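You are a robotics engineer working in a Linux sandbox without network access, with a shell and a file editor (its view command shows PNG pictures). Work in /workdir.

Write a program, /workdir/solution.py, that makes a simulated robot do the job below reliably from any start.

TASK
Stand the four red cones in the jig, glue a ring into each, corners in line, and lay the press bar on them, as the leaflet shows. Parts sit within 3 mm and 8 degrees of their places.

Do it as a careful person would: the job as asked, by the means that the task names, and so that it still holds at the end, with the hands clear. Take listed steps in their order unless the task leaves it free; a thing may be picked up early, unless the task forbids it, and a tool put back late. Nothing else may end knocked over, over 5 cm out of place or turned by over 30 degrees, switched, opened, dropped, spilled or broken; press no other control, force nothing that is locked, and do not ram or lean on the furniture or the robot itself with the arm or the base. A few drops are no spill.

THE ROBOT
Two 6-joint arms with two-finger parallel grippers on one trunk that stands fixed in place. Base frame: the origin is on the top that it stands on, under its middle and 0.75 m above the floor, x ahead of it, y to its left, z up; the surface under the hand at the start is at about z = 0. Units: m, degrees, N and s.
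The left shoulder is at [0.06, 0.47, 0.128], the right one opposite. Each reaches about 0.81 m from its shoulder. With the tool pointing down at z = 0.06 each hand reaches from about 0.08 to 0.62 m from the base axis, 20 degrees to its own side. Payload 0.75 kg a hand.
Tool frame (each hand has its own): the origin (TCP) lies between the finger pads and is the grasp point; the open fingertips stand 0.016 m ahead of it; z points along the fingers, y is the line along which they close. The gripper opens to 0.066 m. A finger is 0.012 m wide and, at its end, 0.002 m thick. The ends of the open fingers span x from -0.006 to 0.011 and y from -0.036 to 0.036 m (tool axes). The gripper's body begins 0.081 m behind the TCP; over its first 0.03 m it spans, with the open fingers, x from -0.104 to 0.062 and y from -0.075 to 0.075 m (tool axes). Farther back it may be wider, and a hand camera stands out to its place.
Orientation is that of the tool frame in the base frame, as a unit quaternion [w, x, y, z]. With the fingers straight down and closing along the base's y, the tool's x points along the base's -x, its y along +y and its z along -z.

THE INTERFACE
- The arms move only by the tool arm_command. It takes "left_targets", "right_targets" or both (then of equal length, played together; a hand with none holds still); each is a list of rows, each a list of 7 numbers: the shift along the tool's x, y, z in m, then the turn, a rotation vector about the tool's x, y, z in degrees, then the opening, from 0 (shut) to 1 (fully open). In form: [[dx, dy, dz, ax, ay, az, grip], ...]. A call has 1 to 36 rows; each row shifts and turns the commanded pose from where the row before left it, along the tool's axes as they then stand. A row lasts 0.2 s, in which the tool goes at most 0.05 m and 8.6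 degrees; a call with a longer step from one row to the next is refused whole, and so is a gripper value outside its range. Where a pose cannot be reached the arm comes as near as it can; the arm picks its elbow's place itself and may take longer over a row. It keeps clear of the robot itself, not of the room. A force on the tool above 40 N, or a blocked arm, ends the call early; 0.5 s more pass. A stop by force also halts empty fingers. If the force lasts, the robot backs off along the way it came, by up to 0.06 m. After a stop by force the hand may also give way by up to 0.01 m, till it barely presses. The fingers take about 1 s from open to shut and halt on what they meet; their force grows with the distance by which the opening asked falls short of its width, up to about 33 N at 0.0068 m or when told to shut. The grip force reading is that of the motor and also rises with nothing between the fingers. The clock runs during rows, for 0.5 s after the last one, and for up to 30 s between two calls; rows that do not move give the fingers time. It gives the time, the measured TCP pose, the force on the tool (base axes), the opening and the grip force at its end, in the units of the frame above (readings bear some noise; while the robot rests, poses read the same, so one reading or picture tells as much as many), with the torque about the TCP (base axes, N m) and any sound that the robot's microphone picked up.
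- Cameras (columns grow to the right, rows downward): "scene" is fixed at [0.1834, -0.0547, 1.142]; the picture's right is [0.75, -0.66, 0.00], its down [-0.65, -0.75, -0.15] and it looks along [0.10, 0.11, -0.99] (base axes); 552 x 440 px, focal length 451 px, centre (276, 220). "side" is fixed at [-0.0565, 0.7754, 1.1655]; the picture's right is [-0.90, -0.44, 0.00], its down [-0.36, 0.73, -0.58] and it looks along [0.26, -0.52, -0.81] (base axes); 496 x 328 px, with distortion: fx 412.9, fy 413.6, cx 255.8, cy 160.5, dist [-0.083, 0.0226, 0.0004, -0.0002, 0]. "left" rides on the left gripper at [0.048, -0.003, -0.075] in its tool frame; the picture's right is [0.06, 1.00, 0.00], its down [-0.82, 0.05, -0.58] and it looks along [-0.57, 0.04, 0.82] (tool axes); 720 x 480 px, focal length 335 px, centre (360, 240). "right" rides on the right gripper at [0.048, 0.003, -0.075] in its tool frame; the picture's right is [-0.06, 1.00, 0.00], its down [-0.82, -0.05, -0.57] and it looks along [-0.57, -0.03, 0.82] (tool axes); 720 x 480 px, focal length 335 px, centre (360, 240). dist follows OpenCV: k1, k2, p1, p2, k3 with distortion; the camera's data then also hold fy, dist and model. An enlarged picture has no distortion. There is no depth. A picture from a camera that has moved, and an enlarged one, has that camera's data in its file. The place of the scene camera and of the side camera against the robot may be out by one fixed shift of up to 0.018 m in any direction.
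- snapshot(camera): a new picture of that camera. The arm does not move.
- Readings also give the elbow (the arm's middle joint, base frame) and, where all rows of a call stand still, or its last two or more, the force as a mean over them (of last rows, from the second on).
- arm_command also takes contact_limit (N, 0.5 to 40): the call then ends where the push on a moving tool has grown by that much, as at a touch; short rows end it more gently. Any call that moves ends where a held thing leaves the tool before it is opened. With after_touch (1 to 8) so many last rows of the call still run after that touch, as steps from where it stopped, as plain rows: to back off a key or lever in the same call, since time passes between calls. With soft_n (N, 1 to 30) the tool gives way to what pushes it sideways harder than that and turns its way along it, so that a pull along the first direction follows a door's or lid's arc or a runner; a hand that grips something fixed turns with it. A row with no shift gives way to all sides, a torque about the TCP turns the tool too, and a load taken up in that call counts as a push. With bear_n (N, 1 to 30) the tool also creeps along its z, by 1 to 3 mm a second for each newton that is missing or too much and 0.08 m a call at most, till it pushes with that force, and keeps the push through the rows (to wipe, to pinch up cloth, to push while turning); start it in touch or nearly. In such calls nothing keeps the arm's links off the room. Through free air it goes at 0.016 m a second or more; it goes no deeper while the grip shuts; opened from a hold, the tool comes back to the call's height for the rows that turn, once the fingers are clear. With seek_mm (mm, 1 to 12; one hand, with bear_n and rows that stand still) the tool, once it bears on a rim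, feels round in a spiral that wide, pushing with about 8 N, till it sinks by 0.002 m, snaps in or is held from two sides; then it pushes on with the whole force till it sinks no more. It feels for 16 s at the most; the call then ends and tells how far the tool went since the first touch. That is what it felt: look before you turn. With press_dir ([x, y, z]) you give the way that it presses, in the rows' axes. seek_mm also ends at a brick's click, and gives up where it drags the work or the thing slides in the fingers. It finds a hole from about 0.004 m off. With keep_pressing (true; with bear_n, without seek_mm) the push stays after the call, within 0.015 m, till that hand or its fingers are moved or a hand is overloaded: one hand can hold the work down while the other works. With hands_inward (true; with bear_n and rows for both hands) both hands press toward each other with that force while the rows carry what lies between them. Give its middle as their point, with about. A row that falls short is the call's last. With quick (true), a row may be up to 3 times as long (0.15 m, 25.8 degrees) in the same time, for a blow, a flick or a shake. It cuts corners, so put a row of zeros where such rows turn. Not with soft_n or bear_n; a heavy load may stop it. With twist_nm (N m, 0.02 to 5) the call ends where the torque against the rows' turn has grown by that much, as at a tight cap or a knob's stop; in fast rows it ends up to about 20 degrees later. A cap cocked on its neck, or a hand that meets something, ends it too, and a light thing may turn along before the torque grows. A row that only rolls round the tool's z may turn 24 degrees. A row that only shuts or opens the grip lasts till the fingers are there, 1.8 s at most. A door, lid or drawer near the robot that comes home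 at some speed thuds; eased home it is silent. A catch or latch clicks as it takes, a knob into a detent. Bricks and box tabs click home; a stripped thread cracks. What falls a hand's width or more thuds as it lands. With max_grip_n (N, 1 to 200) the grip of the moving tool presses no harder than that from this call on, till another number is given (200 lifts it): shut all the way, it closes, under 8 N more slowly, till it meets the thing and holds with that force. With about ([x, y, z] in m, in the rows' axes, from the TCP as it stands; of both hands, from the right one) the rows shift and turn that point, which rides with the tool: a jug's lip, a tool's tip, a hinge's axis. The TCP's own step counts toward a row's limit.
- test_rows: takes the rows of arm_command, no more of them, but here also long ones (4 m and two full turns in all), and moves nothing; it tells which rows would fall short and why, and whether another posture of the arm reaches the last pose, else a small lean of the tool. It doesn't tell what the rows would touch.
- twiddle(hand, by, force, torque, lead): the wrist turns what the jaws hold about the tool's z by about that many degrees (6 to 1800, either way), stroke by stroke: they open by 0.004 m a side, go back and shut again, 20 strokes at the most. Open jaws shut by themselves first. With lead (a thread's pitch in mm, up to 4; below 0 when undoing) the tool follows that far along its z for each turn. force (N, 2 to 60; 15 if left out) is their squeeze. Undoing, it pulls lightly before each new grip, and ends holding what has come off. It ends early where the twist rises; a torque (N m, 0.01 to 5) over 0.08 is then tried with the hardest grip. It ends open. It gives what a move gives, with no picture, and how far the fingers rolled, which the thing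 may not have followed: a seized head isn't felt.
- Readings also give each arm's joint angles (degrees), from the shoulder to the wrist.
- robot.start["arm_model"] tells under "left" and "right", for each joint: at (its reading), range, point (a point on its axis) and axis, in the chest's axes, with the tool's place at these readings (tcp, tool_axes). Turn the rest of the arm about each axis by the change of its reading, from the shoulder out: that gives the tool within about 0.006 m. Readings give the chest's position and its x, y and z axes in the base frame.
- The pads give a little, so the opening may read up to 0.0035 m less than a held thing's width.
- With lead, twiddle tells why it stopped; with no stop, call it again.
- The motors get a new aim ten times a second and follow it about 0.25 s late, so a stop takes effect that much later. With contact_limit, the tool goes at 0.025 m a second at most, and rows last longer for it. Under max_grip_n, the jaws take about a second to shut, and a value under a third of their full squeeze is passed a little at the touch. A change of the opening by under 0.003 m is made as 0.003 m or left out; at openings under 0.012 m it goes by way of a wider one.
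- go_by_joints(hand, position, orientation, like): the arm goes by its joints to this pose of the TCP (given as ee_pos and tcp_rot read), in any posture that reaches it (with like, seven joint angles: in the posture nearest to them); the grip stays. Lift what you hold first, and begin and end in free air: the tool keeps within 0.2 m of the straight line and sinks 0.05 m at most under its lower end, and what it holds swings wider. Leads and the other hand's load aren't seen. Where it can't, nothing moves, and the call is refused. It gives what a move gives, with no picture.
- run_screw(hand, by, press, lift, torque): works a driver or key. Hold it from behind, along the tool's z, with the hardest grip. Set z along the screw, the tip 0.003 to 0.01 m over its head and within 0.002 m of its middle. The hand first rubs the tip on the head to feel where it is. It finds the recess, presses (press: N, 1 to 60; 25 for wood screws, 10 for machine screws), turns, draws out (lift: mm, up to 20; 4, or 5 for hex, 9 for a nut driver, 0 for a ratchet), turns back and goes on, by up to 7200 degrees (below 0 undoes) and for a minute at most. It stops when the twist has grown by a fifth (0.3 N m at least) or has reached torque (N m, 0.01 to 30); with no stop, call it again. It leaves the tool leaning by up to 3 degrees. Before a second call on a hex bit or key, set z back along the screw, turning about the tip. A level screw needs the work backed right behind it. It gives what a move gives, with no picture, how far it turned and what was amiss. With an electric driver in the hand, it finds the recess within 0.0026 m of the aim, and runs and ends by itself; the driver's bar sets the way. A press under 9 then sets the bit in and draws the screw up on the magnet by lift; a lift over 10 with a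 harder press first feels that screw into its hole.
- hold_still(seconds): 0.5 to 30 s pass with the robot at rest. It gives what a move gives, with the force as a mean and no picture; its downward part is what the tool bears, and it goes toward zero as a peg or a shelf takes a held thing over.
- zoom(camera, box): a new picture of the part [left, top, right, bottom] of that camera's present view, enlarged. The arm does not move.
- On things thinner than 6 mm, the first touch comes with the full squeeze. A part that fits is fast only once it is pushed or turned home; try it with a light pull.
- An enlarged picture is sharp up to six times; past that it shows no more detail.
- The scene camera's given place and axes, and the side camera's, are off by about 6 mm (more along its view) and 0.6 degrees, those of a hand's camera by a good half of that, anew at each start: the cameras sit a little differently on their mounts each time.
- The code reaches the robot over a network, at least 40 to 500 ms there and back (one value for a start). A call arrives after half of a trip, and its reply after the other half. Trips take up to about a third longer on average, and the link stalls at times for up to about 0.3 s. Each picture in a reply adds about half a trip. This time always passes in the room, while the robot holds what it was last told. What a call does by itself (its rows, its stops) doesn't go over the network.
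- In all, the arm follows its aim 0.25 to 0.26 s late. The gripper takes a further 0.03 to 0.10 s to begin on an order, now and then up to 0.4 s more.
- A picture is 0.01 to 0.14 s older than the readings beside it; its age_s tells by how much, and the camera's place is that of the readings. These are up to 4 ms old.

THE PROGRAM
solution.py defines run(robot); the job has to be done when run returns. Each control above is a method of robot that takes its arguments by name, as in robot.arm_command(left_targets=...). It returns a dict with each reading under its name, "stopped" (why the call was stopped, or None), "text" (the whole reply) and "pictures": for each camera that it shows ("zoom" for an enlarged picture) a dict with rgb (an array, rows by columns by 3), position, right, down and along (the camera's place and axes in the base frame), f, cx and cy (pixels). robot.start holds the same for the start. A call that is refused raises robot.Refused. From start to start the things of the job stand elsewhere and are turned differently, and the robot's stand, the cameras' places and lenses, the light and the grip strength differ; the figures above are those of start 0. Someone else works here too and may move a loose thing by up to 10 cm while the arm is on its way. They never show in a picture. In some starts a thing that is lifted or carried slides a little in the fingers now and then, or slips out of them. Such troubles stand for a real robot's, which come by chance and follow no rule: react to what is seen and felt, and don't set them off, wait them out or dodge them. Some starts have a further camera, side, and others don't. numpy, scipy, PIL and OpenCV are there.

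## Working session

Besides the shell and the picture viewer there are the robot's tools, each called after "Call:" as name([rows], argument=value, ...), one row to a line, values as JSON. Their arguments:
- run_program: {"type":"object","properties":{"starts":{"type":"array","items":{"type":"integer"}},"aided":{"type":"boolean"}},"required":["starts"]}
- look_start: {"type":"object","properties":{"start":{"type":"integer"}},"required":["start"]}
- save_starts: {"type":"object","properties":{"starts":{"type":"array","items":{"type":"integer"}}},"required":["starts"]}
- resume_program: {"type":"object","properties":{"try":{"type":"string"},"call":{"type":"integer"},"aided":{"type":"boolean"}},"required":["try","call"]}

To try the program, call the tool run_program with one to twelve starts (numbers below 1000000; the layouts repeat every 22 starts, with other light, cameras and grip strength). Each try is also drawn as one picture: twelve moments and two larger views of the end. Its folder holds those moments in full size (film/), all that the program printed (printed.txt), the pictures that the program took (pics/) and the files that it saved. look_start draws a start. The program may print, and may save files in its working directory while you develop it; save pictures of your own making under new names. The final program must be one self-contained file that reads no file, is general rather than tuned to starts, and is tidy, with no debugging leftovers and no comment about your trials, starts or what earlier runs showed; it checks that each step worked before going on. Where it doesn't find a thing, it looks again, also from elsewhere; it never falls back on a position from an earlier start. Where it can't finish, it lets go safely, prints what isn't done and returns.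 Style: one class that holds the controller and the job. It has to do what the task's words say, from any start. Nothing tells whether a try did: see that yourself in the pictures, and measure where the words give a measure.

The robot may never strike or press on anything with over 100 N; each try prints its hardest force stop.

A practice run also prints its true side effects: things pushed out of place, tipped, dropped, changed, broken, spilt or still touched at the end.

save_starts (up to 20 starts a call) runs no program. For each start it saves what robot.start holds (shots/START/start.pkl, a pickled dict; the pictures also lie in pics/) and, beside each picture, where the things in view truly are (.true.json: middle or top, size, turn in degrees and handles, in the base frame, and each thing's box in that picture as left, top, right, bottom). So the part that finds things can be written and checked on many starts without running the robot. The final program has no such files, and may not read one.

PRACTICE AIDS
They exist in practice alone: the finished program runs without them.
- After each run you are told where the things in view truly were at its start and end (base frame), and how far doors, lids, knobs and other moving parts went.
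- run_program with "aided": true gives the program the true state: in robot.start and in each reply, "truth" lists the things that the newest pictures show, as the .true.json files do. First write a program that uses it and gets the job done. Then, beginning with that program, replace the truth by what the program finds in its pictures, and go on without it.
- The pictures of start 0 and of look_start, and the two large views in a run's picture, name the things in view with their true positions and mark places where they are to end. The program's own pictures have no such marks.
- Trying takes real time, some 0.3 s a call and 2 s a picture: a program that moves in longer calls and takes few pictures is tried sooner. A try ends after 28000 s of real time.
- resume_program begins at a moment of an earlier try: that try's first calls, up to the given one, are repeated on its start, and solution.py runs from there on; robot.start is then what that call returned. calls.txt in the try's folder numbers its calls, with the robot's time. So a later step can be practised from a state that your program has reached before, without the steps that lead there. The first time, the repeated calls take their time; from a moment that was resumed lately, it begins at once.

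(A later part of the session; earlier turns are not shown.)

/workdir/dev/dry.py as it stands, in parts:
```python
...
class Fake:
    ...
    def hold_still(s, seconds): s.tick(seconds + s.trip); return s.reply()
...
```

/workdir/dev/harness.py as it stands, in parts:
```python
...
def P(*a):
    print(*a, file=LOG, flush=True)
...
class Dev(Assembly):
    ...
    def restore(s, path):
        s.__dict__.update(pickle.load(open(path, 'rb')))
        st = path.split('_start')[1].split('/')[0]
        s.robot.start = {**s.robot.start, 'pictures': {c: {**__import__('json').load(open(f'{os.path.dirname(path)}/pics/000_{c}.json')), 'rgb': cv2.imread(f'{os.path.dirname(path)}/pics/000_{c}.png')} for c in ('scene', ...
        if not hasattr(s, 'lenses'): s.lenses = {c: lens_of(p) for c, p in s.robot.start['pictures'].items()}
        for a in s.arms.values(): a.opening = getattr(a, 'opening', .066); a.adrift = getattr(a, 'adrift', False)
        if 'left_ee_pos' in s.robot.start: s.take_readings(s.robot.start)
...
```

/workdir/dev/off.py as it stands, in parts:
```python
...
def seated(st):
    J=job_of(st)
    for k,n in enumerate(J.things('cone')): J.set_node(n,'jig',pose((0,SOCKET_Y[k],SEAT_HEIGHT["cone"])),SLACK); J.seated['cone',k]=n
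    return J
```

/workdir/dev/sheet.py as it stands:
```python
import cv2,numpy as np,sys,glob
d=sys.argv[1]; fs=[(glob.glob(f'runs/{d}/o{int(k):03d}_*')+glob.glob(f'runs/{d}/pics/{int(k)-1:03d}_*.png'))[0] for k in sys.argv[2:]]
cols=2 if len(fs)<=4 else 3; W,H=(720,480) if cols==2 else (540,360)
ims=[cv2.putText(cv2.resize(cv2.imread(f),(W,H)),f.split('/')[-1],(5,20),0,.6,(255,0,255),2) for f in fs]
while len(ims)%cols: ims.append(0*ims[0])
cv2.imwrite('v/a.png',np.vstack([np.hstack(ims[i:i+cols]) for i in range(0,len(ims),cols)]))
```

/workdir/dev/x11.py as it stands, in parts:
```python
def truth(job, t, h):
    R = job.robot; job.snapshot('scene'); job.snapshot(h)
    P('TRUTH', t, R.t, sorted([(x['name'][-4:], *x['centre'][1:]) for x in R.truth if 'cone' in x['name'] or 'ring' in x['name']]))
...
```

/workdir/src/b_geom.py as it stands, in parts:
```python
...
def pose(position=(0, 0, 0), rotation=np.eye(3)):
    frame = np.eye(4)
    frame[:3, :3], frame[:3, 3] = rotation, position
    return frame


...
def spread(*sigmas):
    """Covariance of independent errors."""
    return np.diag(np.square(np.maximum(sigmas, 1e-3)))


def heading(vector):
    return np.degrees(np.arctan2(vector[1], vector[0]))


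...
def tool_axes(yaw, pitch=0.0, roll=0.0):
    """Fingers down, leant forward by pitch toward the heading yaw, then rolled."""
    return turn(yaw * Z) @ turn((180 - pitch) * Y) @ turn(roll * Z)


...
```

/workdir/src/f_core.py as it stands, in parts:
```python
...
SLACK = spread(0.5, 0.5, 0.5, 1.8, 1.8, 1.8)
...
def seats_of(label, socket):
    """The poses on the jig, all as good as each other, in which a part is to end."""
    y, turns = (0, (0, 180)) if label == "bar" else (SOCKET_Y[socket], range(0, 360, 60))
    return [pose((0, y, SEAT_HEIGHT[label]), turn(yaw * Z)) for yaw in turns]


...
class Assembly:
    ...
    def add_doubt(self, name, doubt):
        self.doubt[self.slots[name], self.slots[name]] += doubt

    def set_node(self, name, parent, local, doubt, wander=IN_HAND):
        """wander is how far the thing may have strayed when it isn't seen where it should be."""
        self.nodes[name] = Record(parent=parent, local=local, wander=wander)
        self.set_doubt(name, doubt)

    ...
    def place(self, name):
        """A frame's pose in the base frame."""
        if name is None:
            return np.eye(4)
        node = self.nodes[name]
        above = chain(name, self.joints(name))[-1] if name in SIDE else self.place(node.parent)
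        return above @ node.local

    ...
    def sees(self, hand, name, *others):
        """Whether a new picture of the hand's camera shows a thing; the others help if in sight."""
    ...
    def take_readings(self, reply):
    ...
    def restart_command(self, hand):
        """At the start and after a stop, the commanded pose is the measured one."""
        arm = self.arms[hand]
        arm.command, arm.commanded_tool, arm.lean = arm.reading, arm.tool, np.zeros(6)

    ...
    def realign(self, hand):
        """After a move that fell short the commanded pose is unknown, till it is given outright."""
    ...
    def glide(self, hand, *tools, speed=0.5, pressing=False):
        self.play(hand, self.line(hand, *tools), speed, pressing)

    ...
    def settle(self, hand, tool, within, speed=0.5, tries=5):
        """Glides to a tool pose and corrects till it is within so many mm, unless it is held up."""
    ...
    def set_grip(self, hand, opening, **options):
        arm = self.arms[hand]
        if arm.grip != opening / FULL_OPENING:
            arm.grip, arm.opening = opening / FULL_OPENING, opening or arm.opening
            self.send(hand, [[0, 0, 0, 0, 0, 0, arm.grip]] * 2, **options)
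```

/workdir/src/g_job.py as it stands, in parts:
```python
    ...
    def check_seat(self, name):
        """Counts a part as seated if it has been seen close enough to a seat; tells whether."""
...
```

```bash
cd /workdir && cat src/c_models.py | sed -n 1,183p; cat dev/x11.py; cat dev/x18.py; cat dev/harness.py
```

```text
# ---------------------------------------------------------------- solid models (given in mm)

def circle(radius, z, count=24, y=0.0, phase=0.0, depth=None):
    angles = np.radians(phase + np.arange(count) * 360 / count)
    return np.c_[radius * np.cos(angles), y + (depth or radius) * np.sin(angles), np.full(count, z)]


def hexagon(radius, z, y=0.0):
    """Corners on the y axis, flats facing x."""
    return circle(radius, z, 6, y, 30)


def block(xs, ys, zs):
    return np.array([[x, y, z] for x in xs for y in ys for z in zs], float)


def solid(colour, *points, marks=(), drawn=None, creases=True, hollow=False):
    """Convex hull of the points with its edges; marks are closed lines on its upper or lower face.

    drawn picks, by their two ends, the edges that are modelled well enough to be fitted.
    Without creases, only the outline and the marks are. A hollow solid is open at the top.
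    """
    points = np.vstack(points)
    hull = ConvexHull(points)
    normals = hull.equations[:, :3]
    ends, sides = [], []
    for face, corners in enumerate(hull.simplices):
        for k, other in enumerate(hull.neighbors[face]):
            edge = points[np.delete(corners, k)]
            if other > face and normals[face] @ normals[other] < 0.99999:
                if drawn is None or drawn(edge):
                    ends.append(edge)
                    sides.append((normals[face], normals[other]))
    creased = [creases and a @ b < 0.8 for a, b in sides]
    for line in marks:
        ends += list(np.stack([line, np.roll(line, -1, 0)], 1))
        sides += [(Z, Z) if line[0, 2] > points[:, 2].min() else (-Z, -Z)] * len(line)
        creased += [True] * len(line)
    return Record(colour=colour, ends=np.reshape(ends, (-1, 2, 3)) / 1000,
                  sides=np.reshape(sides, (-1, 2, 3)), creased=np.array(creased, bool),
                  planes=np.unique(hull.equations.round(6), axis=0) / [1, 1, 1, 1000],
                  corners=points / 1000, hollow=hollow)


SOCKET_Y = np.array([-0.15, -0.05, 0.05, 0.15])
PIN_Y, PIN_TOP = 0.212, 0.155
JIG = [solid("brown", block((-42, 42), (-235, 235), (0, 12)), drawn=lambda e: e[:, 2].min() > 1)]
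JIG += [solid("blue", circle(33.6, 12, y=y), circle(29.1, 64.5, y=y),
              marks=[hexagon(21.6, 64.5, y)], drawn=lambda e: e[:, 2].max() > 13)
        for y in SOCKET_Y * 1000]
JIG += [solid("any", circle(5, 22, 16, y), circle(5, 153, 16, y), circle(4, 155, 16, y),
              drawn=lambda e: e[:, 2].max() > 23) for y in (-212, 212)]
JIG += [solid("any", circle(11, 12, y=y), circle(11, 22, y=y), drawn=lambda e: e[:, 2].max() > 13)
        for y in (-212, 212)]

# The cone's origin is the middle of its mouth, its tip on -z.
CONE = [solid("red", hexagon(41, 0), hexagon(2.3, -99), hollow=True)]

RING = [solid("cream", circle(15, 0), *(circle(radius, z, 6, phase=phase) for z in (14.5, 16)
                                        for radius, phase in ((29.8, 10), (32.6, 30), (29.8, 50))),
              marks=[circle(13.6, 5.2, 16), circle(8, 3.5, 10), circle(8, 0, 10)],
              drawn=lambda e: e[:, 2].min() > 14, creases=False)]

BAR = [solid("steel", block((-13.8, 13.8), (-228, 228), (12, 24)),
             marks=[circle(6.4, 24, 16, y) for y in (-212, 212)]),
       solid("slate", *(block((x - 11, 11 - x), (y - 34.8, 34.8 - y), (24, 48 - z))
                        for x, y, z in {*itertools.permutations((0, 3.3, 3.3)),
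                                        *itertools.permutations((1, 1, 3.3))}), creases=False)]
BAR += [solid("any", circle(27, 0, y=y), circle(27, 2, y=y), circle(10, 10, y=y),
              drawn=lambda e: False) for y in SOCKET_Y * 1000]

# The bottle is oval; its label covers a third of a band round its body, on the side of -y.
LABELLED = abs(np.arange(24) - 18) <= 4
BAND = np.array([circle(17.4, z, depth=11.9) for z in np.linspace(11, 39, 6)])
BOTTLE = [solid("any", circle(17, 0, depth=11.5), circle(17, 50, depth=11.5), circle(6.8, 63),
                drawn=lambda e: e[:, 2].max() < 1 or np.ptp(e[:, 2]) > 1),
          solid("yellow", BAND[0, LABELLED], BAND[-1, LABELLED]),
          solid("yellow", circle(7.4, 63, 16), circle(7.4, 72, 16), circle(3.4, 75.4, 16)),
          solid("yellow", circle(3.4, 75.4, 12), circle(0.7, 108, 12))]
NOZZLE = pose((0, 0, 0.108))
HOLES = np.array([[0, -PIN_Y, 0.012], [0, PIN_Y, 0.012]])
CLOSE_UPS = {"bottle": [NOZZLE[:3, 3]], "bar": HOLES}

# What stands round the work: the robot's own pole and bases, and, from the jig, the bench's walls.
FLOOR = [solid("any", block((-300, 1000), (-1200, 1200), (-100, 0)))]
POLE = [solid("any", circle(24, 0, 12), circle(24, 1100, 12))]
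FOOT = [solid("any", circle(55, 0, 12), circle(55, 40, 12))]
PLATE, BASE = ([solid("any", circle(radius, 0, 8, phase=22.5), circle(radius, top, 8, phase=22.5))]
               for radius, top in ((116, 8), (65, 165)))
# An arm refuses to bring its hand, by its own readings, into this room round its base.
NO_ENTRY = [solid("any", circle(radius, 0), circle(radius, top))
            for radius, top in ((122, 73), (65, 205))]
WALLS = [solid("any", block((-700, 600), (-800, -625), (-100, 1000))),
         solid("any", block((430, 600), (-800, 1200), (-100, 1000)))]
LEAFLET = [solid("any", block((225, 430), (-310, 310), [0]), block((345, 430), (-310, 310), [250]))]


def edge_balls(parts):
    """Small balls along a model's outline, to stand for it while it is carried."""
    points = []
    for part in parts:
        for corner, other in itertools.combinations(part.corners[::1 + len(part.corners) // 14], 2):
            points += list(np.linspace(corner, other, 2 + int(norm(other - corner) / 0.02)))
    points = np.array(points)
    outermost = np.argsort(-norm(points - points.mean(0), axis=1))
    _, first = np.unique((points[outermost] / 0.02).round(), axis=0, return_index=True)
    return np.c_[points[outermost][first], np.full(len(first), 0.001)]


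def tumbles(rolls, patches):
    """Poses of a thing whose axis may point anywhere, from its coloured patches on that axis."""
    return [spin(yaw * Z) @ spin(tilt * Y) @ spin(roll * Z) @ pose(-patch * Z)
            for tilt, roll, patch in itertools.product(range(0, 181, 30), rolls, patches)
            for yaw in np.linspace(0, 360, round(2 + 11 * np.sin(np.radians(tilt))))[:-1]]


def kind(parts, count, patch, headings, rest=np.eye(4), tumbled=(), usual=0.75, least=30,
         rough=0.004, vague=(0,) * 6, steady=6):
    """A sort of thing, which shows as a patch of a colour, a radius and a height.

    rest: its usual pose from the spot on the bench under that patch, tried at the headings.
    tumbled: the poses to try after a fall.
    usual: the share of its edges that a good fit finds.
    least: the number of points on its edges that a view must show.
    rough: the share by which its distance, judged by its size, may be out.
    vague: a twist of it that the scene camera can't tell.
    steady: the tilt, as it is seen, up to which it is taken to be at rest.
    """
    balls = edge_balls(parts)
    return Record(parts=parts, count=count, colour=patch[0], radius=patch[1], height=patch[2],
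                  headings=sorted(headings, key=abs), rest=rest, tumbled=tumbled, usual=usual,
                  least=least, rough=rough, vague=vague, steady=steady, balls=balls,
                  span=1.2 * norm(carry(rest, balls[:, :3]), axis=1).max())


KINDS = {
    "jig": kind(JIG, 1, ("blue", 0.03, 0.05), [0], pose(0.05 * Y), usual=0.7),
    "cone": kind(CONE, 4, ("red", 0.03, 0.03), range(-180, 180, 24),
                 pose((0.027, 0, 0.0336), turn(71.3 * Y)), tumbles((0, 30), [-0.03])),
    "bar": kind(BAR, 1, ("slate", 0.014, 0.045), range(-90, 90, 10), usual=0.7,
                tumbled=[spin(yaw * Z) @ pose(-0.04 * Z) for yaw in range(-90, 90, 10)],
                vague=(0, 15, 0, -6.3, 0, 0)),
    "ring": kind(RING, 4, ("cream", 0.028, 0.015), (0, 20, 40), tumbled=tumbles((0, 30), [0.01]),
                 least=20, rough=0.015),
    "bottle": kind(BOTTLE, 1, ("yellow", 0.009, 0.055), range(-180, 180, 30), usual=0.65,
                   tumbled=tumbles(range(0, 360, 90), (0.025, 0.075)), least=10, rough=0.06,
                   steady=18),
}


def label_of(name):
    return name.split()[0]


def kind_of(name):
    return KINDS[label_of(name)]


def names_of(label):
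    count = KINDS[label].count
    return [label] if count == 1 else [f"{label} {k + 1}" for k in range(count)]


def mirrored(width, colour, points, **options):
    """A pair of finger solids at an opening, in the tool frame."""
    points = np.array(points, float) + [0, width * 500, 0]
    return [solid(colour, points * [1, side, 1], **options) for side in (-1, 1)]


def fingertips(width):
    """The outline of the fingers' ends."""
    points = [[8.9, 0, 16], [-1.1, 0, 16], [8.9, 1.5, 16], [-1.1, 1.5, 16],
              [-10.6, 0, -45], [-10.6, 20, -45], [18.6, 0, -30], [18.6, 20, -30]]
    return mirrored(width, "dark", points, drawn=lambda e: e[:, 2].max() > 0, creases=False)


def finger_shadow(width):
    """A little more than the fingers cover in their camera's picture."""
    return mirrored(width, "dark", np.vstack([block((-2.3, 10), (-1, 2.5), [17]),
                                              block((-13, 21), (-1, 21), [-30]),
                                              block((-17, 29), (-1, 21), [-62])]))


def truth(job, t, h):
    R = job.robot; job.snapshot('scene'); job.snapshot(h)
    P('TRUTH', t, R.t, sorted([(x['name'][-4:], *x['centre'][1:]) for x in R.truth if 'cone' in x['name'] or 'ring' in x['name']]))
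def lift_test(job, ks):
    for k in ks:
        h = 'left' if k > 1 else 'right'; a = job.arms[h]; job.park(other_hand(h)); job.set_grip(h, 0.0)
        def tool(z): return job.place('jig') @ pose((0, SOCKET_Y[k], 0.1005 + z), tool_axes(-60 if k > 1 else 30, 0)) @ pose((-0.004, 0, -0.016))
        job.travel(h, tool(0.06)); job.sees(h, job.seated['cone', k], 'jig')
        job.settle(h, tool(0.02), 1.2); job.sees(h, job.seated['cone', k], 'jig')
        job.settle(h, tool(0.01), 1.2); job.glide(h, tool(-0.003), speed=.3)
        job.set_grip(h, 0.03)
        job.glide(h, tool(0.02), speed=.3); truth(job, f'up {k} w {a.width}', h)
        job.glide(h, tool(0.0), speed=.3); job.set_grip(h, 0.0); job.glide(h, tool(0.06))
def main(job):
    job.restore('/workdir/runs/039_start20/' + sorted(f for f in os.listdir('/workdir/runs/039_start20') if 'glue_ring' in f)[-1])
    lift_test(job, (3, 2, 1, 0))
def main(job):
    job.restore('/workdir/runs/058_start74/cp_265_recover.pkl')
    job.work()
# ================= development harness (not part of the final program)
import time, pickle, traceback, copy, os
np.set_printoptions(precision=2, suppress=True, linewidth=200)
LOG = open('log.txt', 'w')
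def P(*a):
    print(*a, file=LOG, flush=True)
def overlay(view, items, blockers=()):
    im = np.clip(255 * (view.rgb[..., ::-1] * 0.8) ** 0.8, 0, 255).astype(np.uint8).copy()
    for parts, rel, bl, col in items:
        e = visible_edges(view, parts, rel, bl, 3)
        for u in project(view, carry(rel, e.points)): cv2.circle(im, (int(u[0]), int(u[1])), 0, col, -1)
    return im
class Counting:
    def __init__(s, robot):
        s.robot = robot; s.start = robot.start; s.Refused = robot.Refused; s.n = 0; s.t = robot.start.get('time_s', 0); s.truth = robot.start.get('truth'); s.last = robot.start
    def __getattr__(s, k):
        f = getattr(s.robot, k)
        def g(**kw):
            r = f(**kw); s.n += 1; s.t = r.get('time_s', s.t); s.last = r
            if r.get('truth'): s.truth = r['truth']
            if r.get('stopped'): P('   STOP', r['stopped'], '|', r['text'][:600].replace('\n', ' / '))
            elif k == 'arm_command':
                extra = [l for l in r['text'].split('\n') if not any(w in l.split(':')[0] for w in ('left_', 'right_', 'chest', 'time_s'))]
                if extra and extra != getattr(Counting, 'seen', None): Counting.seen = extra; P('   TEXT', extra)
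            return r
        return g
CEN = {'cone': (0, 0, -.0495), 'ring': (0, 0, .008), 'bottle': (0, 0, .054), 'bar': (0, 0, .024)}
class Dev(Assembly):
    def __init__(s, robot):
        s.robot = robot
        if 'scene' in robot.start.get('pictures', {}) and robot.start.get('time_s', 1) < .5: super().__init__(robot)
    def tag(s): return f'[{s.robot.n} {s.robot.t:.0f}s]'
    def absorb(s, camera, name, fit, wanted=True):
        before = s.seen_from(camera, name); odd = s.weigh(camera, name, fit)[2]
        ok = super().absorb(camera, name, fit, wanted)
        msg = ''
        k = name.split()[0]
        if s.robot.truth and k in CEN:
            c = carry(s.place(name), CEN[k]); T = [t for t in s.robot.truth if k in t['name']]
            if T:
                b = min(T, key=lambda t: norm(c - t['centre'])); msg = f"truth err {(c - b['centre']) * 1e3} yaw {b['yaw']} tilt {b['tilt']}"
        P(s.tag(), ' fit', camera[:5], name, f'sh {fit.share:.2f} n {fit.count} odd {odd:.0f} d', to_twist(inv(before) @ s.seen_from(camera, name)).round(1), 'local', to_twist(s.nodes[name].local).round(1) if s.nodes[name].parent else '', msg, '' if ok else 'REFUSED')
        return ok
    def observe(s, view, name, wanted=False):
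        r = super().observe(view, name, wanted)
        if r is False: P(s.tag(), ' MISS', view.camera, name)
        view.drawn = getattr(view, 'drawn', []) + [(kind_of(name).parts, s.seen_from(view.camera, name), s.blockers(view, name), (0, 255, 0) if r else (0, 0, 255))]
        cv2.imwrite(f'o{view.n:03d}_{view.source}.jpg', overlay(view, view.drawn))
        return r
    def view_of(s, camera, picture):
        v = super().view_of(camera, picture); v.n = s.robot.n
        if camera in SIDE: P(s.tag(), ' creep', to_twist(inv(s.arms[camera].tool) @ camera_pose(picture) @ inv(CAMERA_MOUNT[camera])))
        return v
    def match_resting(s, camera, label, spot):
        f = super().match_resting(camera, label, spot); P(s.tag(), ' spot', camera, label, spot[:2] * 1e3, f'{f.share:.2f} {f.count} m {f.merit:.2f}'); return f
    def match_tumbled(s, view, label, spot):
        t = time.process_time(); fs = super().match_tumbled(view, label, spot)
        P(s.tag(), ' TUMBLE', label, spot[:2] * 1e3, [f'{f.share:.2f}/{f.count}/{f.merit:.2f}/t{angle_between((view.frame @ f.relative)[:3, 2], Z):.0f}' for f in fs[:4]], f'cpu {time.process_time() - t:.1f}'); return fs
    def discover_tumbled(s, view, overview, label, spot):
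        name = s.missing(label)[0]; super().discover_tumbled(view, overview, label, spot)
        if name in s.nodes: F = s.place(name); P(s.tag(), ' FOUND', name, carry(F, CEN[label]) * 1e3, 'on jig', carry(s.seen_from('jig', name), CEN[label]) * 1e3, f'tilt {angle_between(F[:3, 2], Z):.0f} head {heading(F[:, 2]):.0f} rest', is_at_rest(label, F))
    def look_down(s, spot):
        P(s.tag(), ' LOOK', spot * 1e3); return super().look_down(spot)
    def play(s, hand, path, speed, pressing=False):
        a = s.arms[hand]; lean = a.lean.copy(); q0 = s.joints(hand)
        super().play(hand, path, speed, pressing)
        e = s.joints(hand) - path[-1]; T = chain(hand, path[-1])[-1]
        P(s.tag(), hand[0], 'q', s.joints(hand).round(0), 'dq', (path[-1] - q0).round(1), 'e', e.round(2), 'flip', ((a.lean - lean) / 2).astype(int), 'mm', ((chain(hand, s.joints(hand))[-1] - T)[:3, 3] * 1e3).round(1), f'w {a.width * 1e3:.1f}')
    def set_grip(s, hand, opening, **kw):
        n = s.robot.n; super().set_grip(hand, opening, **kw)
        if n != s.robot.n: P(s.tag(), 'grip', hand, opening, kw, s.arms[hand].width, s.robot.last[hand + '_finger_force'])
    def route(s, hand, start, goal):
        t = time.process_time(); p = super().route(hand, start, goal)
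        P(s.tag(), ' route', len(p), f'gap {s.gaps(hand, p, load=s.load_of(hand)).min() * 1e3:.0f} cpu {time.process_time() - t:.1f}'); return p
    def best_bead(s, hand, socket, grasp):
        t = time.process_time(); c, d = super().best_bead(hand, socket, grasp); B = d[0] if d else np.eye(4); P(s.tag(), f' bead {hand[0]} s{socket} c{c:.0f} az{heading(B[:,2]):.0f} t{angle_between(B[:3,2],-Z):.0f} h{heading((B@grasp)[:,2]):.0f} cpu {time.process_time() - t:.1f}'); return c, d
    def best_rest(s, hand, name, grasp):
        t = time.process_time(); c, p = super().best_rest(hand, name, grasp); P(s.tag(), f' rest {hand} {name} c{c:.0f}', None if p is None else to_twist(inv(s.homes[name]) @ p).round(), f'cpu {time.process_time() - t:.1f}'); return c, p
    def check_fresh(s, socket, needed):
        P(s.tag(), f' AGE s{socket} {s.clock - s.fresh_until[socket] + OPEN_TIME:.1f} needed {needed}'); super().check_fresh(socket, needed)
    def check_seat(s, name):
        F = s.seen_from('jig', name); k = label_of(name); r = super().check_seat(name)
        if k in SEAT_HEIGHT and F[2, 3] > .08: P(s.tag(), ' SEAT', name, min((to_twist(inv(seat) @ F) for j in range(4) for seat in seats_of(k, j)), key=norm).round(1), r)
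        return r
    def read_label(s, view):
        a = s.place('bottle'); r = super().read_label(view)
        if r: P(s.tag(), ' LABEL turned', to_twist(inv(a) @ s.place('bottle')).round())
        return r
    def forget(s, name):
        P(s.tag(), ' FORGET', name); super().forget(name)
    def attempt(s, action):
        def g():
            try: action()
            except (RuntimeError, s.robot.Refused) as e: P(s.tag(), '!! TROUBLE', e); raise
            except Exception: P(s.tag(), '!! TROUBLE BUG', traceback.format_exc()); print(traceback.format_exc()[-500:]); raise
        return super().attempt(g)
    def best_grasp(s, names, grip, onward):
        t = time.process_time(); h, n, g = super().best_grasp(names, grip, onward); T = s.place(n) @ g
        P(s.tag(), ' grasp', h, n, s.place(n)[:3, 3] * 1e3, f'head {heading(-T[:,0] if T[2,2] < -.99 else T[:,2]):.0f} slant {angle_between(T[:3,2],-Z):.0f} on thing {angle_between(g[:3,2],-Z):.0f} at {g[2,3]*1e3:.0f} tips {lowest_point(fingertips(.066), T)*1e3:.0f} cpu {time.process_time() - t:.1f}'); return h, n, g
    def glue_on(s, k):
        d = super().glue_on(k); P(s.tag(), f' GLUE {k} area {d:.0f} pic {s.robot.n}'); return d
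    def hole_misses(s):
        m = super().hole_misses(); t = (m * 1e3).round(1).tolist()
        if t != getattr(Dev, 'hm', None): Dev.hm = t; P(s.tag(), ' HOLES', t)
        return m
    def glide(s, hand, *tools, **kw):
        super().glide(hand, *tools, **kw); L = s.arms[hand].load
        if L and 'jig' in s.nodes:
            F = s.seen_from('jig', L) @ (NOZZLE if L == 'bottle' else np.eye(4)); k = 0 if L == 'bar' else SOCKET_Y[np.argmin(abs(SOCKET_Y - F[1, 3]))]
            P(s.tag(), ' AT', L, (F[:3, 3] - [0, k, SEAT_HEIGHT.get(label_of(L), .1165)]) * 1e3, 'rot', rotvec(F), f'miss {s.miss(hand, tools[-1]):.1f} F', s.robot.last.get(hand + '_wrist_force'))
    def checkpoint(s, label):
        pickle.dump({k: v for k, v in s.__dict__.items() if k != 'robot'}, open(f'cp_{label}.pkl', 'wb')); P(s.tag(), 'CHECKPOINT', label, 'call', s.robot.n)
        P('   offsets', {h: a.offsets for h, a in s.arms.items()})
    def restore(s, path):
        s.__dict__.update(pickle.load(open(path, 'rb')))
        st = path.split('_start')[1].split('/')[0]
        s.robot.start = {**s.robot.start, 'pictures': {c: {**__import__('json').load(open(f'{os.path.dirname(path)}/pics/000_{c}.json')), 'rgb': cv2.imread(f'{os.path.dirname(path)}/pics/000_{c}.png')} for c in ('scene', 'left', 'right')}} if not hasattr(s, 'lenses') else s.robot.start
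        if not hasattr(s, 'lenses'): s.lenses = {c: lens_of(p) for c, p in s.robot.start['pictures'].items()}
        for a in s.arms.values(): a.opening = getattr(a, 'opening', .066); a.adrift = getattr(a, 'adrift', False)
        if 'left_ee_pos' in s.robot.start: s.take_readings(s.robot.start)
for _n in [n for n in ('prepare', 'pick', 'stand_cone', 'lay_bead', 'glue_ring', 'lay_bar', 'recover', 'set_down', 'put_back', 'search') if hasattr(Assembly, n)]:
    def _wrap(_n=_n):
        def f(s, *a, **k):
            P(s.tag(), '==', _n, [x for x in a if isinstance(x, (str, int))])
            r = getattr(Assembly, _n)(s, *a, **k)
            if _n not in ('set_down', 'lay_bead'): s.checkpoint(f'{s.robot.n:03d}_{_n}')
            return r
        setattr(Dev, _n, f)
    _wrap()
def run(robot):
    job = Dev(Counting(robot))
    try: main(job)
    except Exception: P(traceback.format_exc()); print(traceback.format_exc()[-400:])
    P(job.tag(), 'END cpu', time.process_time())
def main(job): job.work()
```

```bash
cd /workdir && ./lg 060_start94 200 | awk '/AGE/{c++} {print}' | sed -n '/^ *20[5-9]/,/^ *23[0-9]/p' | head -80; ls runs/060_start94 | head -80; sed -n 200,225p runs/060_start94/calls.txt | cut -c1-200
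```

```text
calls.txt
cp_030_prepare.pkl
cp_044_pick.pkl
cp_052_stand_cone.pkl
cp_066_pick.pkl
cp_074_stand_cone.pkl
cp_087_pick.pkl
cp_095_stand_cone.pkl
cp_109_pick.pkl
cp_117_stand_cone.pkl
cp_135_pick.pkl
cp_161_pick.pkl
cp_169_glue_ring.pkl
cp_182_pick.pkl
cp_207_pick.pkl
cp_218_recover.pkl
cp_228_search.pkl
cp_230_recover.pkl
cp_236_recover.pkl
cp_242_recover.pkl
cp_248_recover.pkl
cp_261_pick.pkl
cp_288_pick.pkl
cp_297_recover.pkl
cp_326_search.pkl
cp_330_recover.pkl
cp_347_recover.pkl
cp_362_recover.pkl
cp_379_search.pkl
cp_390_pick.pkl
cp_395_put_back.pkl
cp_408_recover.pkl
cp_418_search.pkl
cp_420_recover.pkl
cp_431_search.pkl
cp_443_pick.pkl
cp_467_pick.pkl
cp_478_recover.pkl
cp_495_search.pkl
cp_506_pick.pkl
cp_511_put_back.pkl
cp_522_search.pkl
cp_536_search.pkl
cp_543_recover.pkl
cp_554_recover.pkl
cp_564_search.pkl
cp_576_pick.pkl
cp_602_pick.pkl
cp_613_recover.pkl
cp_624_recover.pkl
cp_640_search.pkl
cp_650_pick.pkl
cp_655_put_back.pkl
cp_664_search.pkl
cp_676_search.pkl
cp_678_recover.pkl
cp_687_search.pkl
cp_697_pick.pkl
cp_720_pick.pkl
cp_732_recover.pkl
cp_745_recover.pkl
cp_759_search.pkl
cp_773_pick.pkl
cp_778_put_back.pkl
cp_788_search.pkl
cp_790_recover.pkl
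cp_804_pick.pkl
cp_831_pick.pkl
cp_840_recover.pkl
cp_848_search.pkl
cp_857_pick.pkl
cp_862_put_back.pkl
cp_865_recover.pkl
cp_876_pick.pkl
cp_902_pick.pkl
cp_913_recover.pkl
cp_921_search.pkl
cp_932_pick.pkl
cp_937_put_back.pkl
cp_940_recover.pkl
200 428.1 s snapshot
201 430.1 s arm_command
202 430.4 s snapshot
203 432.2 s arm_command
204 432.5 s snapshot
205 434.8 s arm_command
206 436.2 s arm_command
207 436.6 s snapshot
208 442.0 s arm_command
209 442.3 s snapshot
210 444.6 s arm_command
211 445.6 s arm_command
212 445.8 s snapshot
213 448.3 s arm_command
214 449.8 s arm_command
215 451.8 s arm_command
216 452.1 s snapshot
217 455.9 s hold_still
218 459.7 s arm_command
219 460.1 s snapshot
220 461.2 s zoom
221 461.8 s zoom
222 462.6 s snapshot
223 463.6 s zoom
224 464.2 s zoom
225 464.9 s snapshot
```

```bash
cd /workdir && grep -n -E '^\[(20[7-9]|21[0-9]|22[0-9]) ' runs/060_start94/log.txt | cut -c1-230; python3 dev/sheet.py 060_start94 209 212 216 220; cat lg
```

```text
589:[207 436s]  creep [-0.03  0.03 -0.02  0.22  0.06 -0.09]
590:[207 436s]  fit right ring 2 sh 0.90 n 140 odd 1 d [ 0.  -0.4  0.4  0.8 -0.8  0. ] local [  42.9 -160.2   -5.9    8.7   -0.2   25. ]  
591:[207 436s] CHECKPOINT 207_pick call 207
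593:[207 436s]  AGE s2 27.0 needed 6
594:[207 436s]  route 77 gap 20 cpu 0.3
595:[208 442s] r q [ 60.  20.  77.   8.  72. -32.] dq [ 49.6  26.6 -59.1  -2.5  32.5   1.7] e [-0.12  0.55  0.65 -0.39 -0.4  -0.06] flip [-1  1  0  0  0  0] mm [ 1.7 -1.9 -8.5] w 57.1
596:[209 442s]  creep [-0.03  0.03 -0.11 -0.36  0.12  0.16]
597:[209 442s]  fit right jig sh 0.92 n 69 odd 1 d [-0.2 -0.1 -0.1  0.8 -1.9  0. ] local   
598:[209 442s]  MISS right camera cone 3
599:[209 442s]  fit right cone 4 sh 0.96 n 68 odd 12 d [ 0.1 -0.4  0.  -1.4 -0.7 -0.7] local [   0.1   -0.2 -120.1   -0.1   50.1  116.4]  
600:[209 442s]  fit right ring 2 sh 0.93 n 143 odd 0 d [ 0.1 -0.3  0.   0.  -0.  -0.1] local [  42.9 -160.5   -5.8    8.7   -0.2   25.1]  
601:[210 445s] r q [ 60.  21.  78.   7.  69. -32.] dq [ 0.2  0.9  1.9  0.  -2.7 -0.1] e [ 0.08  0.26 -1.01 -0.29  0.48  0.22] flip [ 1  0  1  0 -1 -1] mm [1.4 2.2 3.2] w 57.1
602:[210 445s]  AT ring 2 [ 1.65  2.31 23.2 ] rot [-0.09 -0.34 59.97] miss 4.4 F [1.3, 1.0, 1.8]
603:[211 446s] r q [ 60.  21.  79.   8.  69. -33.] dq [-0.1 -0.3  1.   0.3 -0.5 -0.2] e [ 0.04  0.35 -0.18 -0.02  0.01 -0.13] flip [-1 -1  0  1  0  0] mm [ 0.2  0.8 -2.1] w 57.1
604:[211 446s]  AT ring 2 [ 0.23  0.8  17.94] rot [-0.14  0.13 60.17] miss 2.4 F [3.8, 6.9, 1.4]
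605:[212 446s]  creep [0.03 0.04 0.04 0.14 0.16 0.74]
606:[212 446s]  fit right jig sh 0.92 n 80 odd 1 d [ 0.  -0.   0.   0.1 -0.5  0.1] local   
607:[212 446s]  MISS right camera cone 3
608:[212 446s]  fit right cone 4 sh 0.85 n 70 odd 7 d [ 0.  -0.2 -0.  -0.7 -0.4 -0.2] local [   0.    -0.2 -120.1   -0.1   50.3  116.4]  
609:[212 446s]  fit right ring 2 sh 0.95 n 146 odd 0 d [ 0.1 -0.1 -0.  -0.  -0.   0. ] local [  43.  -160.6   -5.7    8.7   -0.2   25.1]  
610:[213 448s] r q [ 60.  21.  80.   8.  67. -33.] dq [ 0.   0.2  1.2 -0.  -1.3 -0.1] e [-0.09 -0.24  0.2   0.31 -0.16 -0.26] flip [0 1 0 0 0 0] mm [-0.3 -0.2  1.1] w 57.1
611:[213 448s]  AT ring 2 [-0.28  0.02 11.5 ] rot [ 0.33 -0.08 60.08] miss 1.4 F [0.6, 1.4, 3.0]
612:[213 448s]  AGE s2 39.1 needed 0
613:[214 450s] grip right 0.066 {} 0.066 0.0
614:[215 452s] r q [ 59.  17.  76.   8.  76. -33.] dq [-1.  -3.6 -4.8 -0.2  8.4  0.2] e [ 0.29  0.25  0.42  0.04 -0.56 -0.12] flip [ 0 -1 -1 -1  1  1] mm [-1.9  1.7 -4.2] w 66.0
615:[216 452s]  creep [-0.03  0.09  0.04  0.05  0.09 -0.1 ]
616:[216 452s]  fit right jig sh 0.82 n 86 odd 0 d [-0.  -0.1  0.   0.3 -0.4  0.2] local   
617:[216 452s]  MISS right camera cone 4
618:[216 452s]  fit right cone 3 sh 0.65 n 53 odd 2 d [-0.  -0.   0.  -0.1  0.1  0.5] local [ -0.2  -0.   -0.1  -0.2 150.8 116.3]  
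619:[216 452s]  fit right ring 1 sh 0.82 n 54 odd 3 d [-0.  -0.   0.   0.1  0.3  1.2] local [ -0.    0.   60.   -0.1 150.2 100.8]  
620:[216 452s]  fit right ring 2 sh 0.95 n 125 odd 26 d [ -1.1 -10.3  -2.1   6.3  -0.8   2.5] local [  4.4  -9.8  57.7   3.9  55.  103. ]  
621:[216 452s]  SEAT ring 2 [ -1.1 -10.3  -2.1   6.3  -0.8   2.5] False
622:[216 452s]  FORGET ring 2
623:[216 452s] !! TROUBLE the ring 2 doesn't sit right
624:[216 452s] == recover []
625:[217 456s]  route 36 gap 54 cpu 0.0
627:[218 460s] r q [  0. -24.  82.   1. 111.   0.] dq [-59.1 -39.4   6.7  -8.1  36.1  32.9] e [ 0.26 -1.66  0.32  0.54 -0.59  0.43] flip [0 0 1 0 0 0] mm [-5.6  2.8  5.3] w 66.0
628:[218 460s] CHECKPOINT 218_recover call 218
630:[219 460s]  fit scene jig sh 0.73 n 49 odd 0 d [ 0. -0. -0.  0.  0. -0.] local   
631:[219 460s]  fit scene bar sh 0.99 n 73 odd 0 d [ 0. -0.  0.  0.  0.  0.] local   
632:[219 460s]  MISS scene camera ring 3
633:[220 460s]  fit scene ring 3 sh 1.00 n 66 odd 0 d [-0.  -0.  -0.1 -0.1  0.3 -0. ] local   
634:[220 460s]  MISS scene camera ring 4
635:[221 460s]  fit scene ring 4 sh 1.00 n 66 odd 0 d [-0. -0.  0.  0.  0. -0.] local   
636:[221 460s]  fit scene bottle sh 0.65 n 37 odd 0 d [-0.   0.  -0.1  1.2  1.5  0. ] local   
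637:[222 460s]  fit scene jig sh 0.72 n 48 odd 0 d [ 0. -0. -0.  0.  0. -0.] local   
638:[222 460s]  fit scene bar sh 1.00 n 74 odd 0 d [ 0. -0.  0. -0.  0.  0.] local   
639:[222 460s]  MISS scene camera ring 3
640:[223 460s]  fit scene ring 3 sh 1.00 n 66 odd 0 d [-0. -0. -0. -0.  0. -0.] local   
641:[223 460s]  MISS scene camera ring 4
642:[224 460s]  fit scene ring 4 sh 1.00 n 66 odd 0 d [-0. -0.  0.  0.  0. -0.] local   
643:[224 460s]  fit scene bottle sh 0.65 n 37 odd 0 d [-0.  -0.  -0.1  0.2  0.2 -0. ] local   
644:[224 460s] == search ['ring']
645:[226 460s]  LOOK [278. -20.  15.]
646:[226 460s]  route 36 gap 60 cpu 0.0
648:[227 469s] r q [ 59.  21.  46.   5. 106. -29.] dq [ 59.3  42.6 -34.7   4.6  -6.5 -29.2] e [-0.24  1.9  -1.25 -0.55  1.14 -0.28] flip [ 1  1 -1  1 -1 -1] mm [ 5.4  1.5 -9.3] w 66.0
649:[228 469s]  creep [-0.02  0.09 -0.06 -0.26 -0.02 -0.09]
650:[228 469s]  fit right jig sh 0.90 n 107 odd 1 d [ 0.1 -0.1 -0.1  0.6  1.1 -0.8] local   
651:[228 469s]  TUMBLE ring [294.  24.] ['0.97/66/0.48/t11', '0.99/66/0.47/t12', '0.99/66/0.45/t11', '0.94/63/0.47/t13'] cpu 9.1
652:[228 469s]  fit right ring 2 sh 0.99 n 66 odd 0 d [ 0.6 -0.5 -0.4  0.4 -0.6  0.4] local   
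653:[228 469s]  fit scene ring 2 sh 0.92 n 70 odd 0 d [-0.6 -0.5  0.2 -0.2 -0.1 -0.3] local   
654:[228 469s]  FOUND ring 2 [290.33 -24.49 112.11] on jig [  2.87  53.29 111.82] tilt 10 head -120 rest False
655:[228 469s] CHECKPOINT 228_search call 228
657:[228 469s]  SEAT ring 2 [ 8.7  5.2 -3.1 -2.1  5.4  3.4] False
658:[228 469s] == put_back ['ring', 0]
659:[228 469s] == pick ['ring']
660:[228 469s] !! TROUBLE neither hand has a way to take the ring 2
661:[228 469s] == recover []
662:[229 486s]  route 36 gap 60 cpu 0.0
#!/bin/bash
# lg run [width]
grep -v -e creep -e TEXT /workdir/runs/$1/log.txt | sed -e 's/  */ /g' -e 's/\[ /[/g' -e 's/ \]/]/g' | cut -c1-${2:-170}
```

View /workdir/v/a.png

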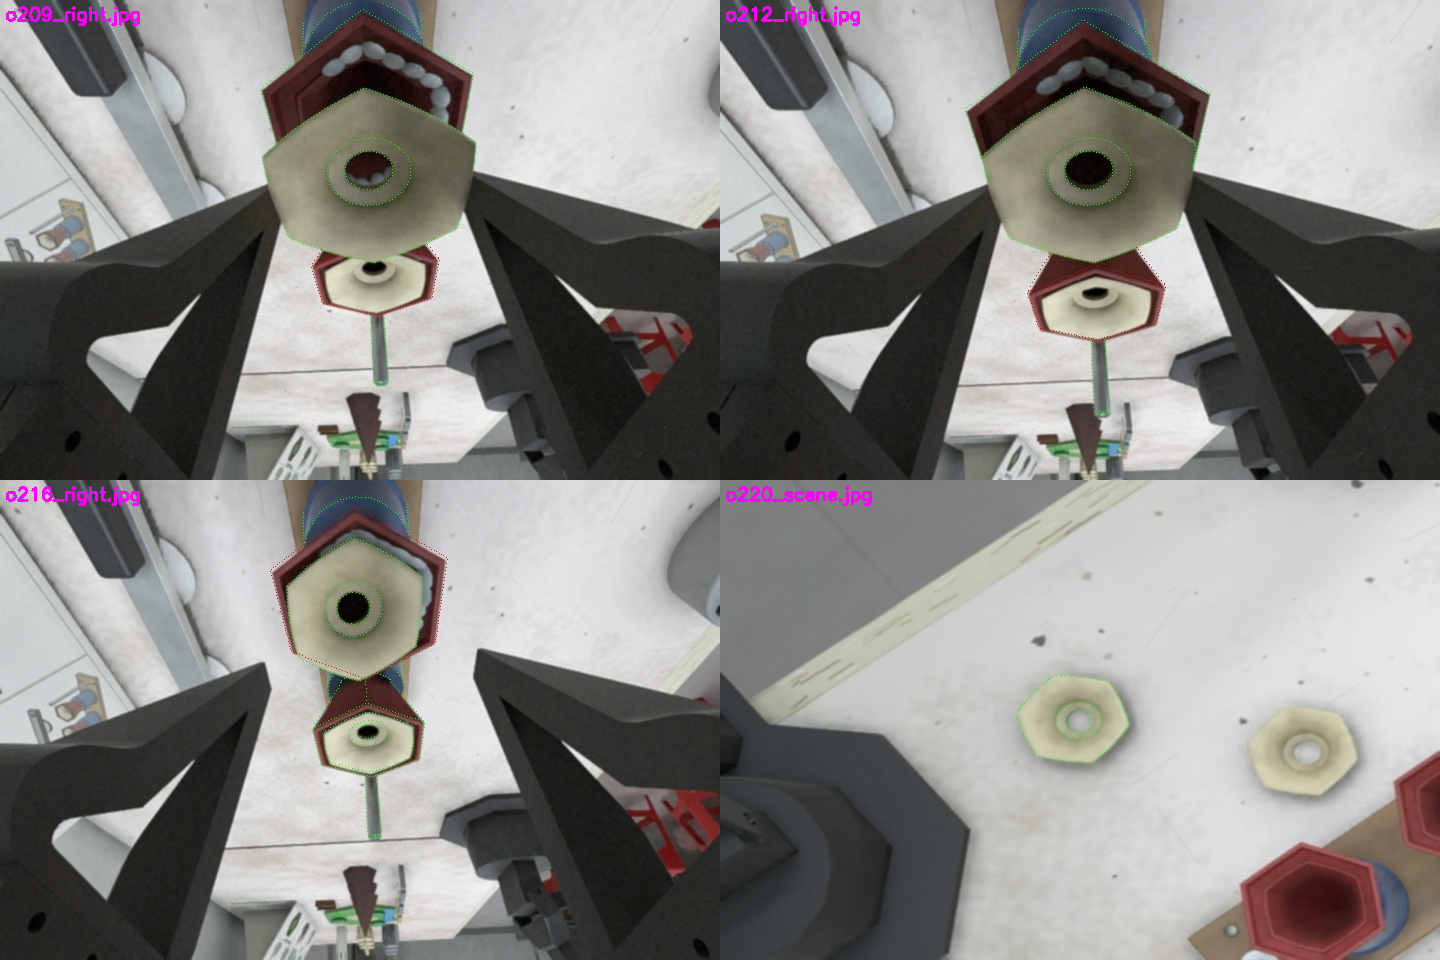

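```bash
cd /workdir && cat dev/ed.py && cat > dev/x19.py <<'EOF'
exec(open('/workdir/dev/x11.py').read().split('def main')[0])
def resume94(job):
    job.restore('/workdir/runs/060_start94/cp_207_pick.pkl')
    a = job.arms['right']; a.load = None; a.grip = 1.0
    seat = seats_of('ring', 2)[1]
    job.set_node('ring 2', 'jig', seat, spread(2, 2, 3, 2, 2, 2))
    job.restart_command('right'); job.realign('right')
    job.add_doubt('right', SLACK)
    job.sees('right', 'ring 2', 'jig', *job.seated.values()); P(job.check_seat('ring 2'))
    return seat
def main(job):
    seat = resume94(job); h = 'right'
    truth(job, 'before', h)
    job.take_readings(job.robot.hold_still(seconds=30))
    job.set_grip(h, 0.0)
    axes = tool_axes(heading(-job.place(h)[:, 0]), 0)
    def tool(z): return pose(job.place('ring 2')[:3, 3] + z * Z, axes) @ pose((-0.004, 0, -0.016))
    job.settle(h, tool(0.02), 1.2); job.sees(h, 'ring 2', 'jig')
    job.settle(h, tool(0.01), 1.2); job.glide(h, tool(-0.003), speed=.3)
    job.set_grip(h, 0.03)
    job.glide(h, tool(0.02), speed=.3); truth(job, f'up w {job.arms[h].width}', h)
    job.glide(h, tool(0.04), speed=.3); truth(job, f'up w {job.arms[h].width}', h)
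EOF
./mk.sh dev/x19.py; grep -n "def tool_axes" -A8 src/b_geom.py; grep -n "def heading" -A4 src/b_geom.py; grep -n "def way_back" -A14 src/g_job.py
```

```text
def sub(f,a,b,n=1):
    f=f if '/' in f else [x for x in __import__('glob').glob('/workdir/src/*.py') if x.split('/')[-1][0]==f][0]
    s=open(f).read(); assert s.count(a)>=1,(f,a); open(f,'w').write(s.replace(a,b) if n==0 else s.replace(a,b,n))
def cut(f,a,b,new):
    """replace from the start of a up to (not including) b"""
    f=f if '/' in f else [x for x in __import__('glob').glob('/workdir/src/*.py') if x.split('/')[-1][0]==f][0]
    s=open(f).read(); i=s.index(a); j=s.index(b,i+len(a)) if b else len(s); open(f,'w').write(s[:i]+new+s[j:])
59:def tool_axes(yaw, pitch=0.0, roll=0.0):
60-    """Fingers down, leant forward by pitch toward the heading yaw, then rolled."""
61-    return turn(yaw * Z) @ turn((180 - pitch) * Y) @ turn(roll * Z)
62-
63-
64-def raised(frame, height):
65-    return pose(height * Z) @ frame
66-
67-
51:def heading(vector):
52-    return np.degrees(np.arctan2(vector[1], vector[0]))
53-
54-
55-def angle_between(a, b):
294:    def way_back(self, hand, tool, touched):
295-        """The cost of the easiest way for the open hand to draw back, and that way."""
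296-        ways = []
297-        for swing in (0, 15, -15, 30, -30):
298-            swung = pose(tool[:3, 3], turn(swing * Z) @ tool[:3, :3])
299-            way = between(tool, swung @ pose(-WITHDRAWAL * Z), 3)
300-            ways.append((self.strain(hand, way, touched) + abs(swing), way))
301-        return min(ways, key=lambda way: way[0])
302-
303-    def let_go(self, hand, *touched):
304-        """Opens the hand and plans its way out; fingers that are caught in something rise first."""
305-        arm = self.arms[hand]
306-        opening, arm.load = arm.opening, None
307-        self.set_grip(hand, opening)
308-        for _ in range(4):
```

Call:
resume_program(try="060_start94", call=215, aided=true)

```text
start 94: the program ran to its end; ended at 514 s after 22 calls; force stops 0; side effects: jig ring is still touched; picture: runs/061_start94/film.png
truly, at the start (base frame, m): red cone middle [0.27, 0.234, 0.018], turned 95.0 degrees; cream ring middle [0.082, -0.274, 0.008], turned -137.0 degrees; red cone middle [0.27, 0.346, 0.018], turned 86.0 degrees; cream ring middle [0.525, -0.454, 0.008], turned 98.0 degrees; red cone middle [0.4, 0.236, 0.018], turned 84.0 degrees; cream ring middle [0.346, -0.396, 0.008], turned 36.0 degrees; red cone middle [0.4, 0.344, 0.018], turned 93.0 degrees; cream ring middle [0.182, -0.186, 0.008], turned -79.0 degrees; press bar middle [0.428, -0.056, 0.024], turned -94.0 degrees; brown roof middle [0.323, 0.706, 0.05], turned -60.0 degrees; gel glue bottle middle [0.538, -0.293, 0.054], turned -105.0 degrees; grey battlement middle [0.228, 0.725, 0.029], turned -90.0 degrees
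truly, at the end (base frame, m): red cone middle [0.281, -0.032, 0.105], turned -32.0 degrees; cream ring middle [0.082, -0.274, 0.008], turned -137.0 degrees; red cone middle [0.283, -0.13, 0.067], turned -30.0 degrees; cream ring middle [0.283, 0.071, 0.109], turned 150.0 degrees; red cone middle [0.283, 0.07, 0.067], turned 90.0 degrees; cream ring middle [0.286, -0.027, 0.149], turned 85.0 degrees; red cone middle [0.283, -0.23, 0.067], turned 31.0 degrees; cream ring middle [0.182, -0.186, 0.008], turned -79.0 degrees; press bar middle [0.428, -0.056, 0.024], turned -94.0 degrees; leaflet middle [0.607, -0.019, 0.133], turned -95.0 degrees; gel glue bottle middle [0.542, -0.292, 0.054], turned -109.0 degrees; brown roof middle [0.323, 0.706, 0.05], turned -60.0 degrees; grey battlement middle [0.228, 0.725, 0.029], turned -90.0 degrees
```

```bash
cd /workdir && ./lg 061_start94 260; ls runs/061_start94/*.jpg; cat runs/061_start94/printed.txt | head
```

```text
[2 453s] fit right jig sh 0.84 n 86 odd 1 d [-0.1 -0.2 -0.1 1.7 -1.6 0.6] local 
[2 453s] fit right cone 4 sh 0.74 n 77 odd 10 d [0.1 -0.5 0. -1.3 -0.5 -0.5] local [0.1 -0.2 -120.1 -0.1 50.1 116.4] truth err [4.74 2.35 0.22] yaw -30.0 tilt 0 
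[2 453s] fit right cone 3 sh 0.66 n 54 odd 2 d [0. -0. -0. 0.1 0.1 0.5] local [-0.2 -0. -0.1 -0.2 150.7 116.3] truth err [3.52 2.8 0.38] yaw 90.0 tilt 0 
[2 453s] fit right ring 1 sh 0.77 n 46 odd 4 d [0. -0.1 0. 0.1 0.2 1.2] local [-0. 0. 60. -0.1 150.3 100.8] truth err [3.51 1.46 0.41] yaw 150.0 tilt 2 
[2 453s] fit right ring 2 sh 0.83 n 111 odd 20 d [-1.2 -6.3 -2.1 4.9 -0.8 2.9] local [2.2 -6.3 57.9 3.1 53.8 103.3] truth err [4.06 2.37 -0.42] yaw 88.0 tilt 11 
[2 453s] SEAT ring 2 [-1.2 -6.2 -2.1 4.8 -0.8 2.8] False
False
TRUTH before 452.8 [('cone', -0.23, 0.067), ('cone', -0.13, 0.067), ('cone', -0.03, 0.067), ('cone', 0.07, 0.067), ('ring', -0.274, 0.008), ('ring', -0.186, 0.008), ('ring', -0.027, 0.112), ('ring', 0.071, 0.109)]
[6 492s] grip right 0.0 {} 0.0 0.0
[7 494s] r q [63. 31. 62. -0. 87. -28.] dq [3.7 12.7 -14.2 -8.2 11.4 5.2] e [0. 0.06 0.72 0.16 -0.53 -0.27] flip [0 0 0 0 0 0] mm [-0.9 -0.5 -4.3] w 0.0
[8 495s] r q [63. 31. 61. -0. 88. -28.] dq [-0. -0.1 -0.7 -0.1 0.5 0.2] e [0.01 0.52 -0.75 0.03 0.71 -0.26] flip [0 0 0 0 0 0] mm [-0. 0.5 -0.7] w 0.0
[9 495s] fit right ring 2 sh 0.83 n 95 odd 1 d [-0.5 -0.4 -0.6 -0.2 -1. -0.4] local [2. -6.8 57.3 3.2 53.8 103.3] truth err [4.11 2.32 -0.41] yaw 88.0 tilt 11 
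[10 497s] r q [63. 31. 64. -0. 85. -27.] dq [-0.1 -0.4 2.6 -0.1 -2.7 0.3] e [-0.14 0.08 0.28 0.08 -0.68 0.09] flip [-1 -1 1 0 -1 0] mm [1.5 0.7 -2.2] w 0.0
[11 498s] r q [63. 31. 64. -0. 86. -28.] dq [0.1 -0.1 -0.3 -0.1 0.7 -0.1] e [0.07 0.06 0.01 -0.17 0.39 -0.01] flip [1 0 -1 0 1 -1] mm [-0.6 -1.2 -0.6] w 0.0
[12 499s] r q [63. 31. 63. -0. 86. -27.] dq [-0.1 -0.1 -0. 0.2 -0.4 0.] e [0.1 0.08 -0.26 0.09 0.32 0.01] flip [0 0 0 1 -1 0] mm [-1.1 0.4 0.7] w 0.0
[13 500s] r q [63. 31. 63. -0. 85. -28.] dq [-0.1 -0.1 0.3 -0.1 -0.3 -0.] e [-0.08 0.07 -0.13 0.17 -0.31 -0.17] flip [-1 0 1 -1 0 0] mm [0.8 1.4 0.1] w 0.0
[14 501s] r q [63. 31. 64. -0. 85. -28.] dq [0.1 -0.1 0.1 -0.2 0.3 0.2] e [-0.1 0.07 0.02 -0.11 0.23 -0.18] flip [1 0 0 0 1 1] mm [0.7 -1.3 -0.7] w 0.0
[15 502s] r q [63. 31. 66. -0. 83. -27.] dq [0.1 0.2 2. 0.1 -2.5 0.2] e [0.11 -0.35 -0.08 -0.11 -0.09 0.13] flip [0 1 0 1 -1 0] mm [-0.2 0.9 3.5] w 0.0
[16 508s] grip right 0.03 {} 0.0044 0.1
[17 510s] r q [63. 31. 62. -0. 87. -27.] dq [-0.1 0. -3.8 0.2 4.4 -0.2] e [0.1 0.12 0.49 0.03 -0.21 0.09] flip [-1 0 -1 0 1 -1] mm [-1.4 -0.5 -3.6] w 4.8
TRUTH up w 0.0048 510.1 [('cone', -0.23, 0.067), ('cone', -0.13, 0.067), ('cone', -0.032, 0.084), ('cone', 0.07, 0.067), ('ring', -0.274, 0.008), ('ring', -0.186, 0.008), ('ring', -0.027, 0.128), ('ring', 0.071, 0.109)]
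[20 513s] r q [63. 31. 58. 0. 91. -28.] dq [-0.1 -0.2 -4.2 -0. 4. -0.1] e [-0.08 0.29 -0.01 0.27 0.16 -0.12] flip [0 -1 0 0 0 0] mm [-0.4 -0.2 -2.4] w 5.2
TRUTH up w 0.0052 512.7 [('cone', -0.23, 0.067), ('cone', -0.13, 0.067), ('cone', -0.032, 0.105), ('cone', 0.07, 0.067), ('ring', -0.274, 0.008), ('ring', -0.186, 0.008), ('ring', -0.027, 0.149), ('ring', 0.071, 0.109)]
[22 513s] END cpu 3.230986165
runs/061_start94/o002_right.jpg
runs/061_start94/o009_right.jpg
```

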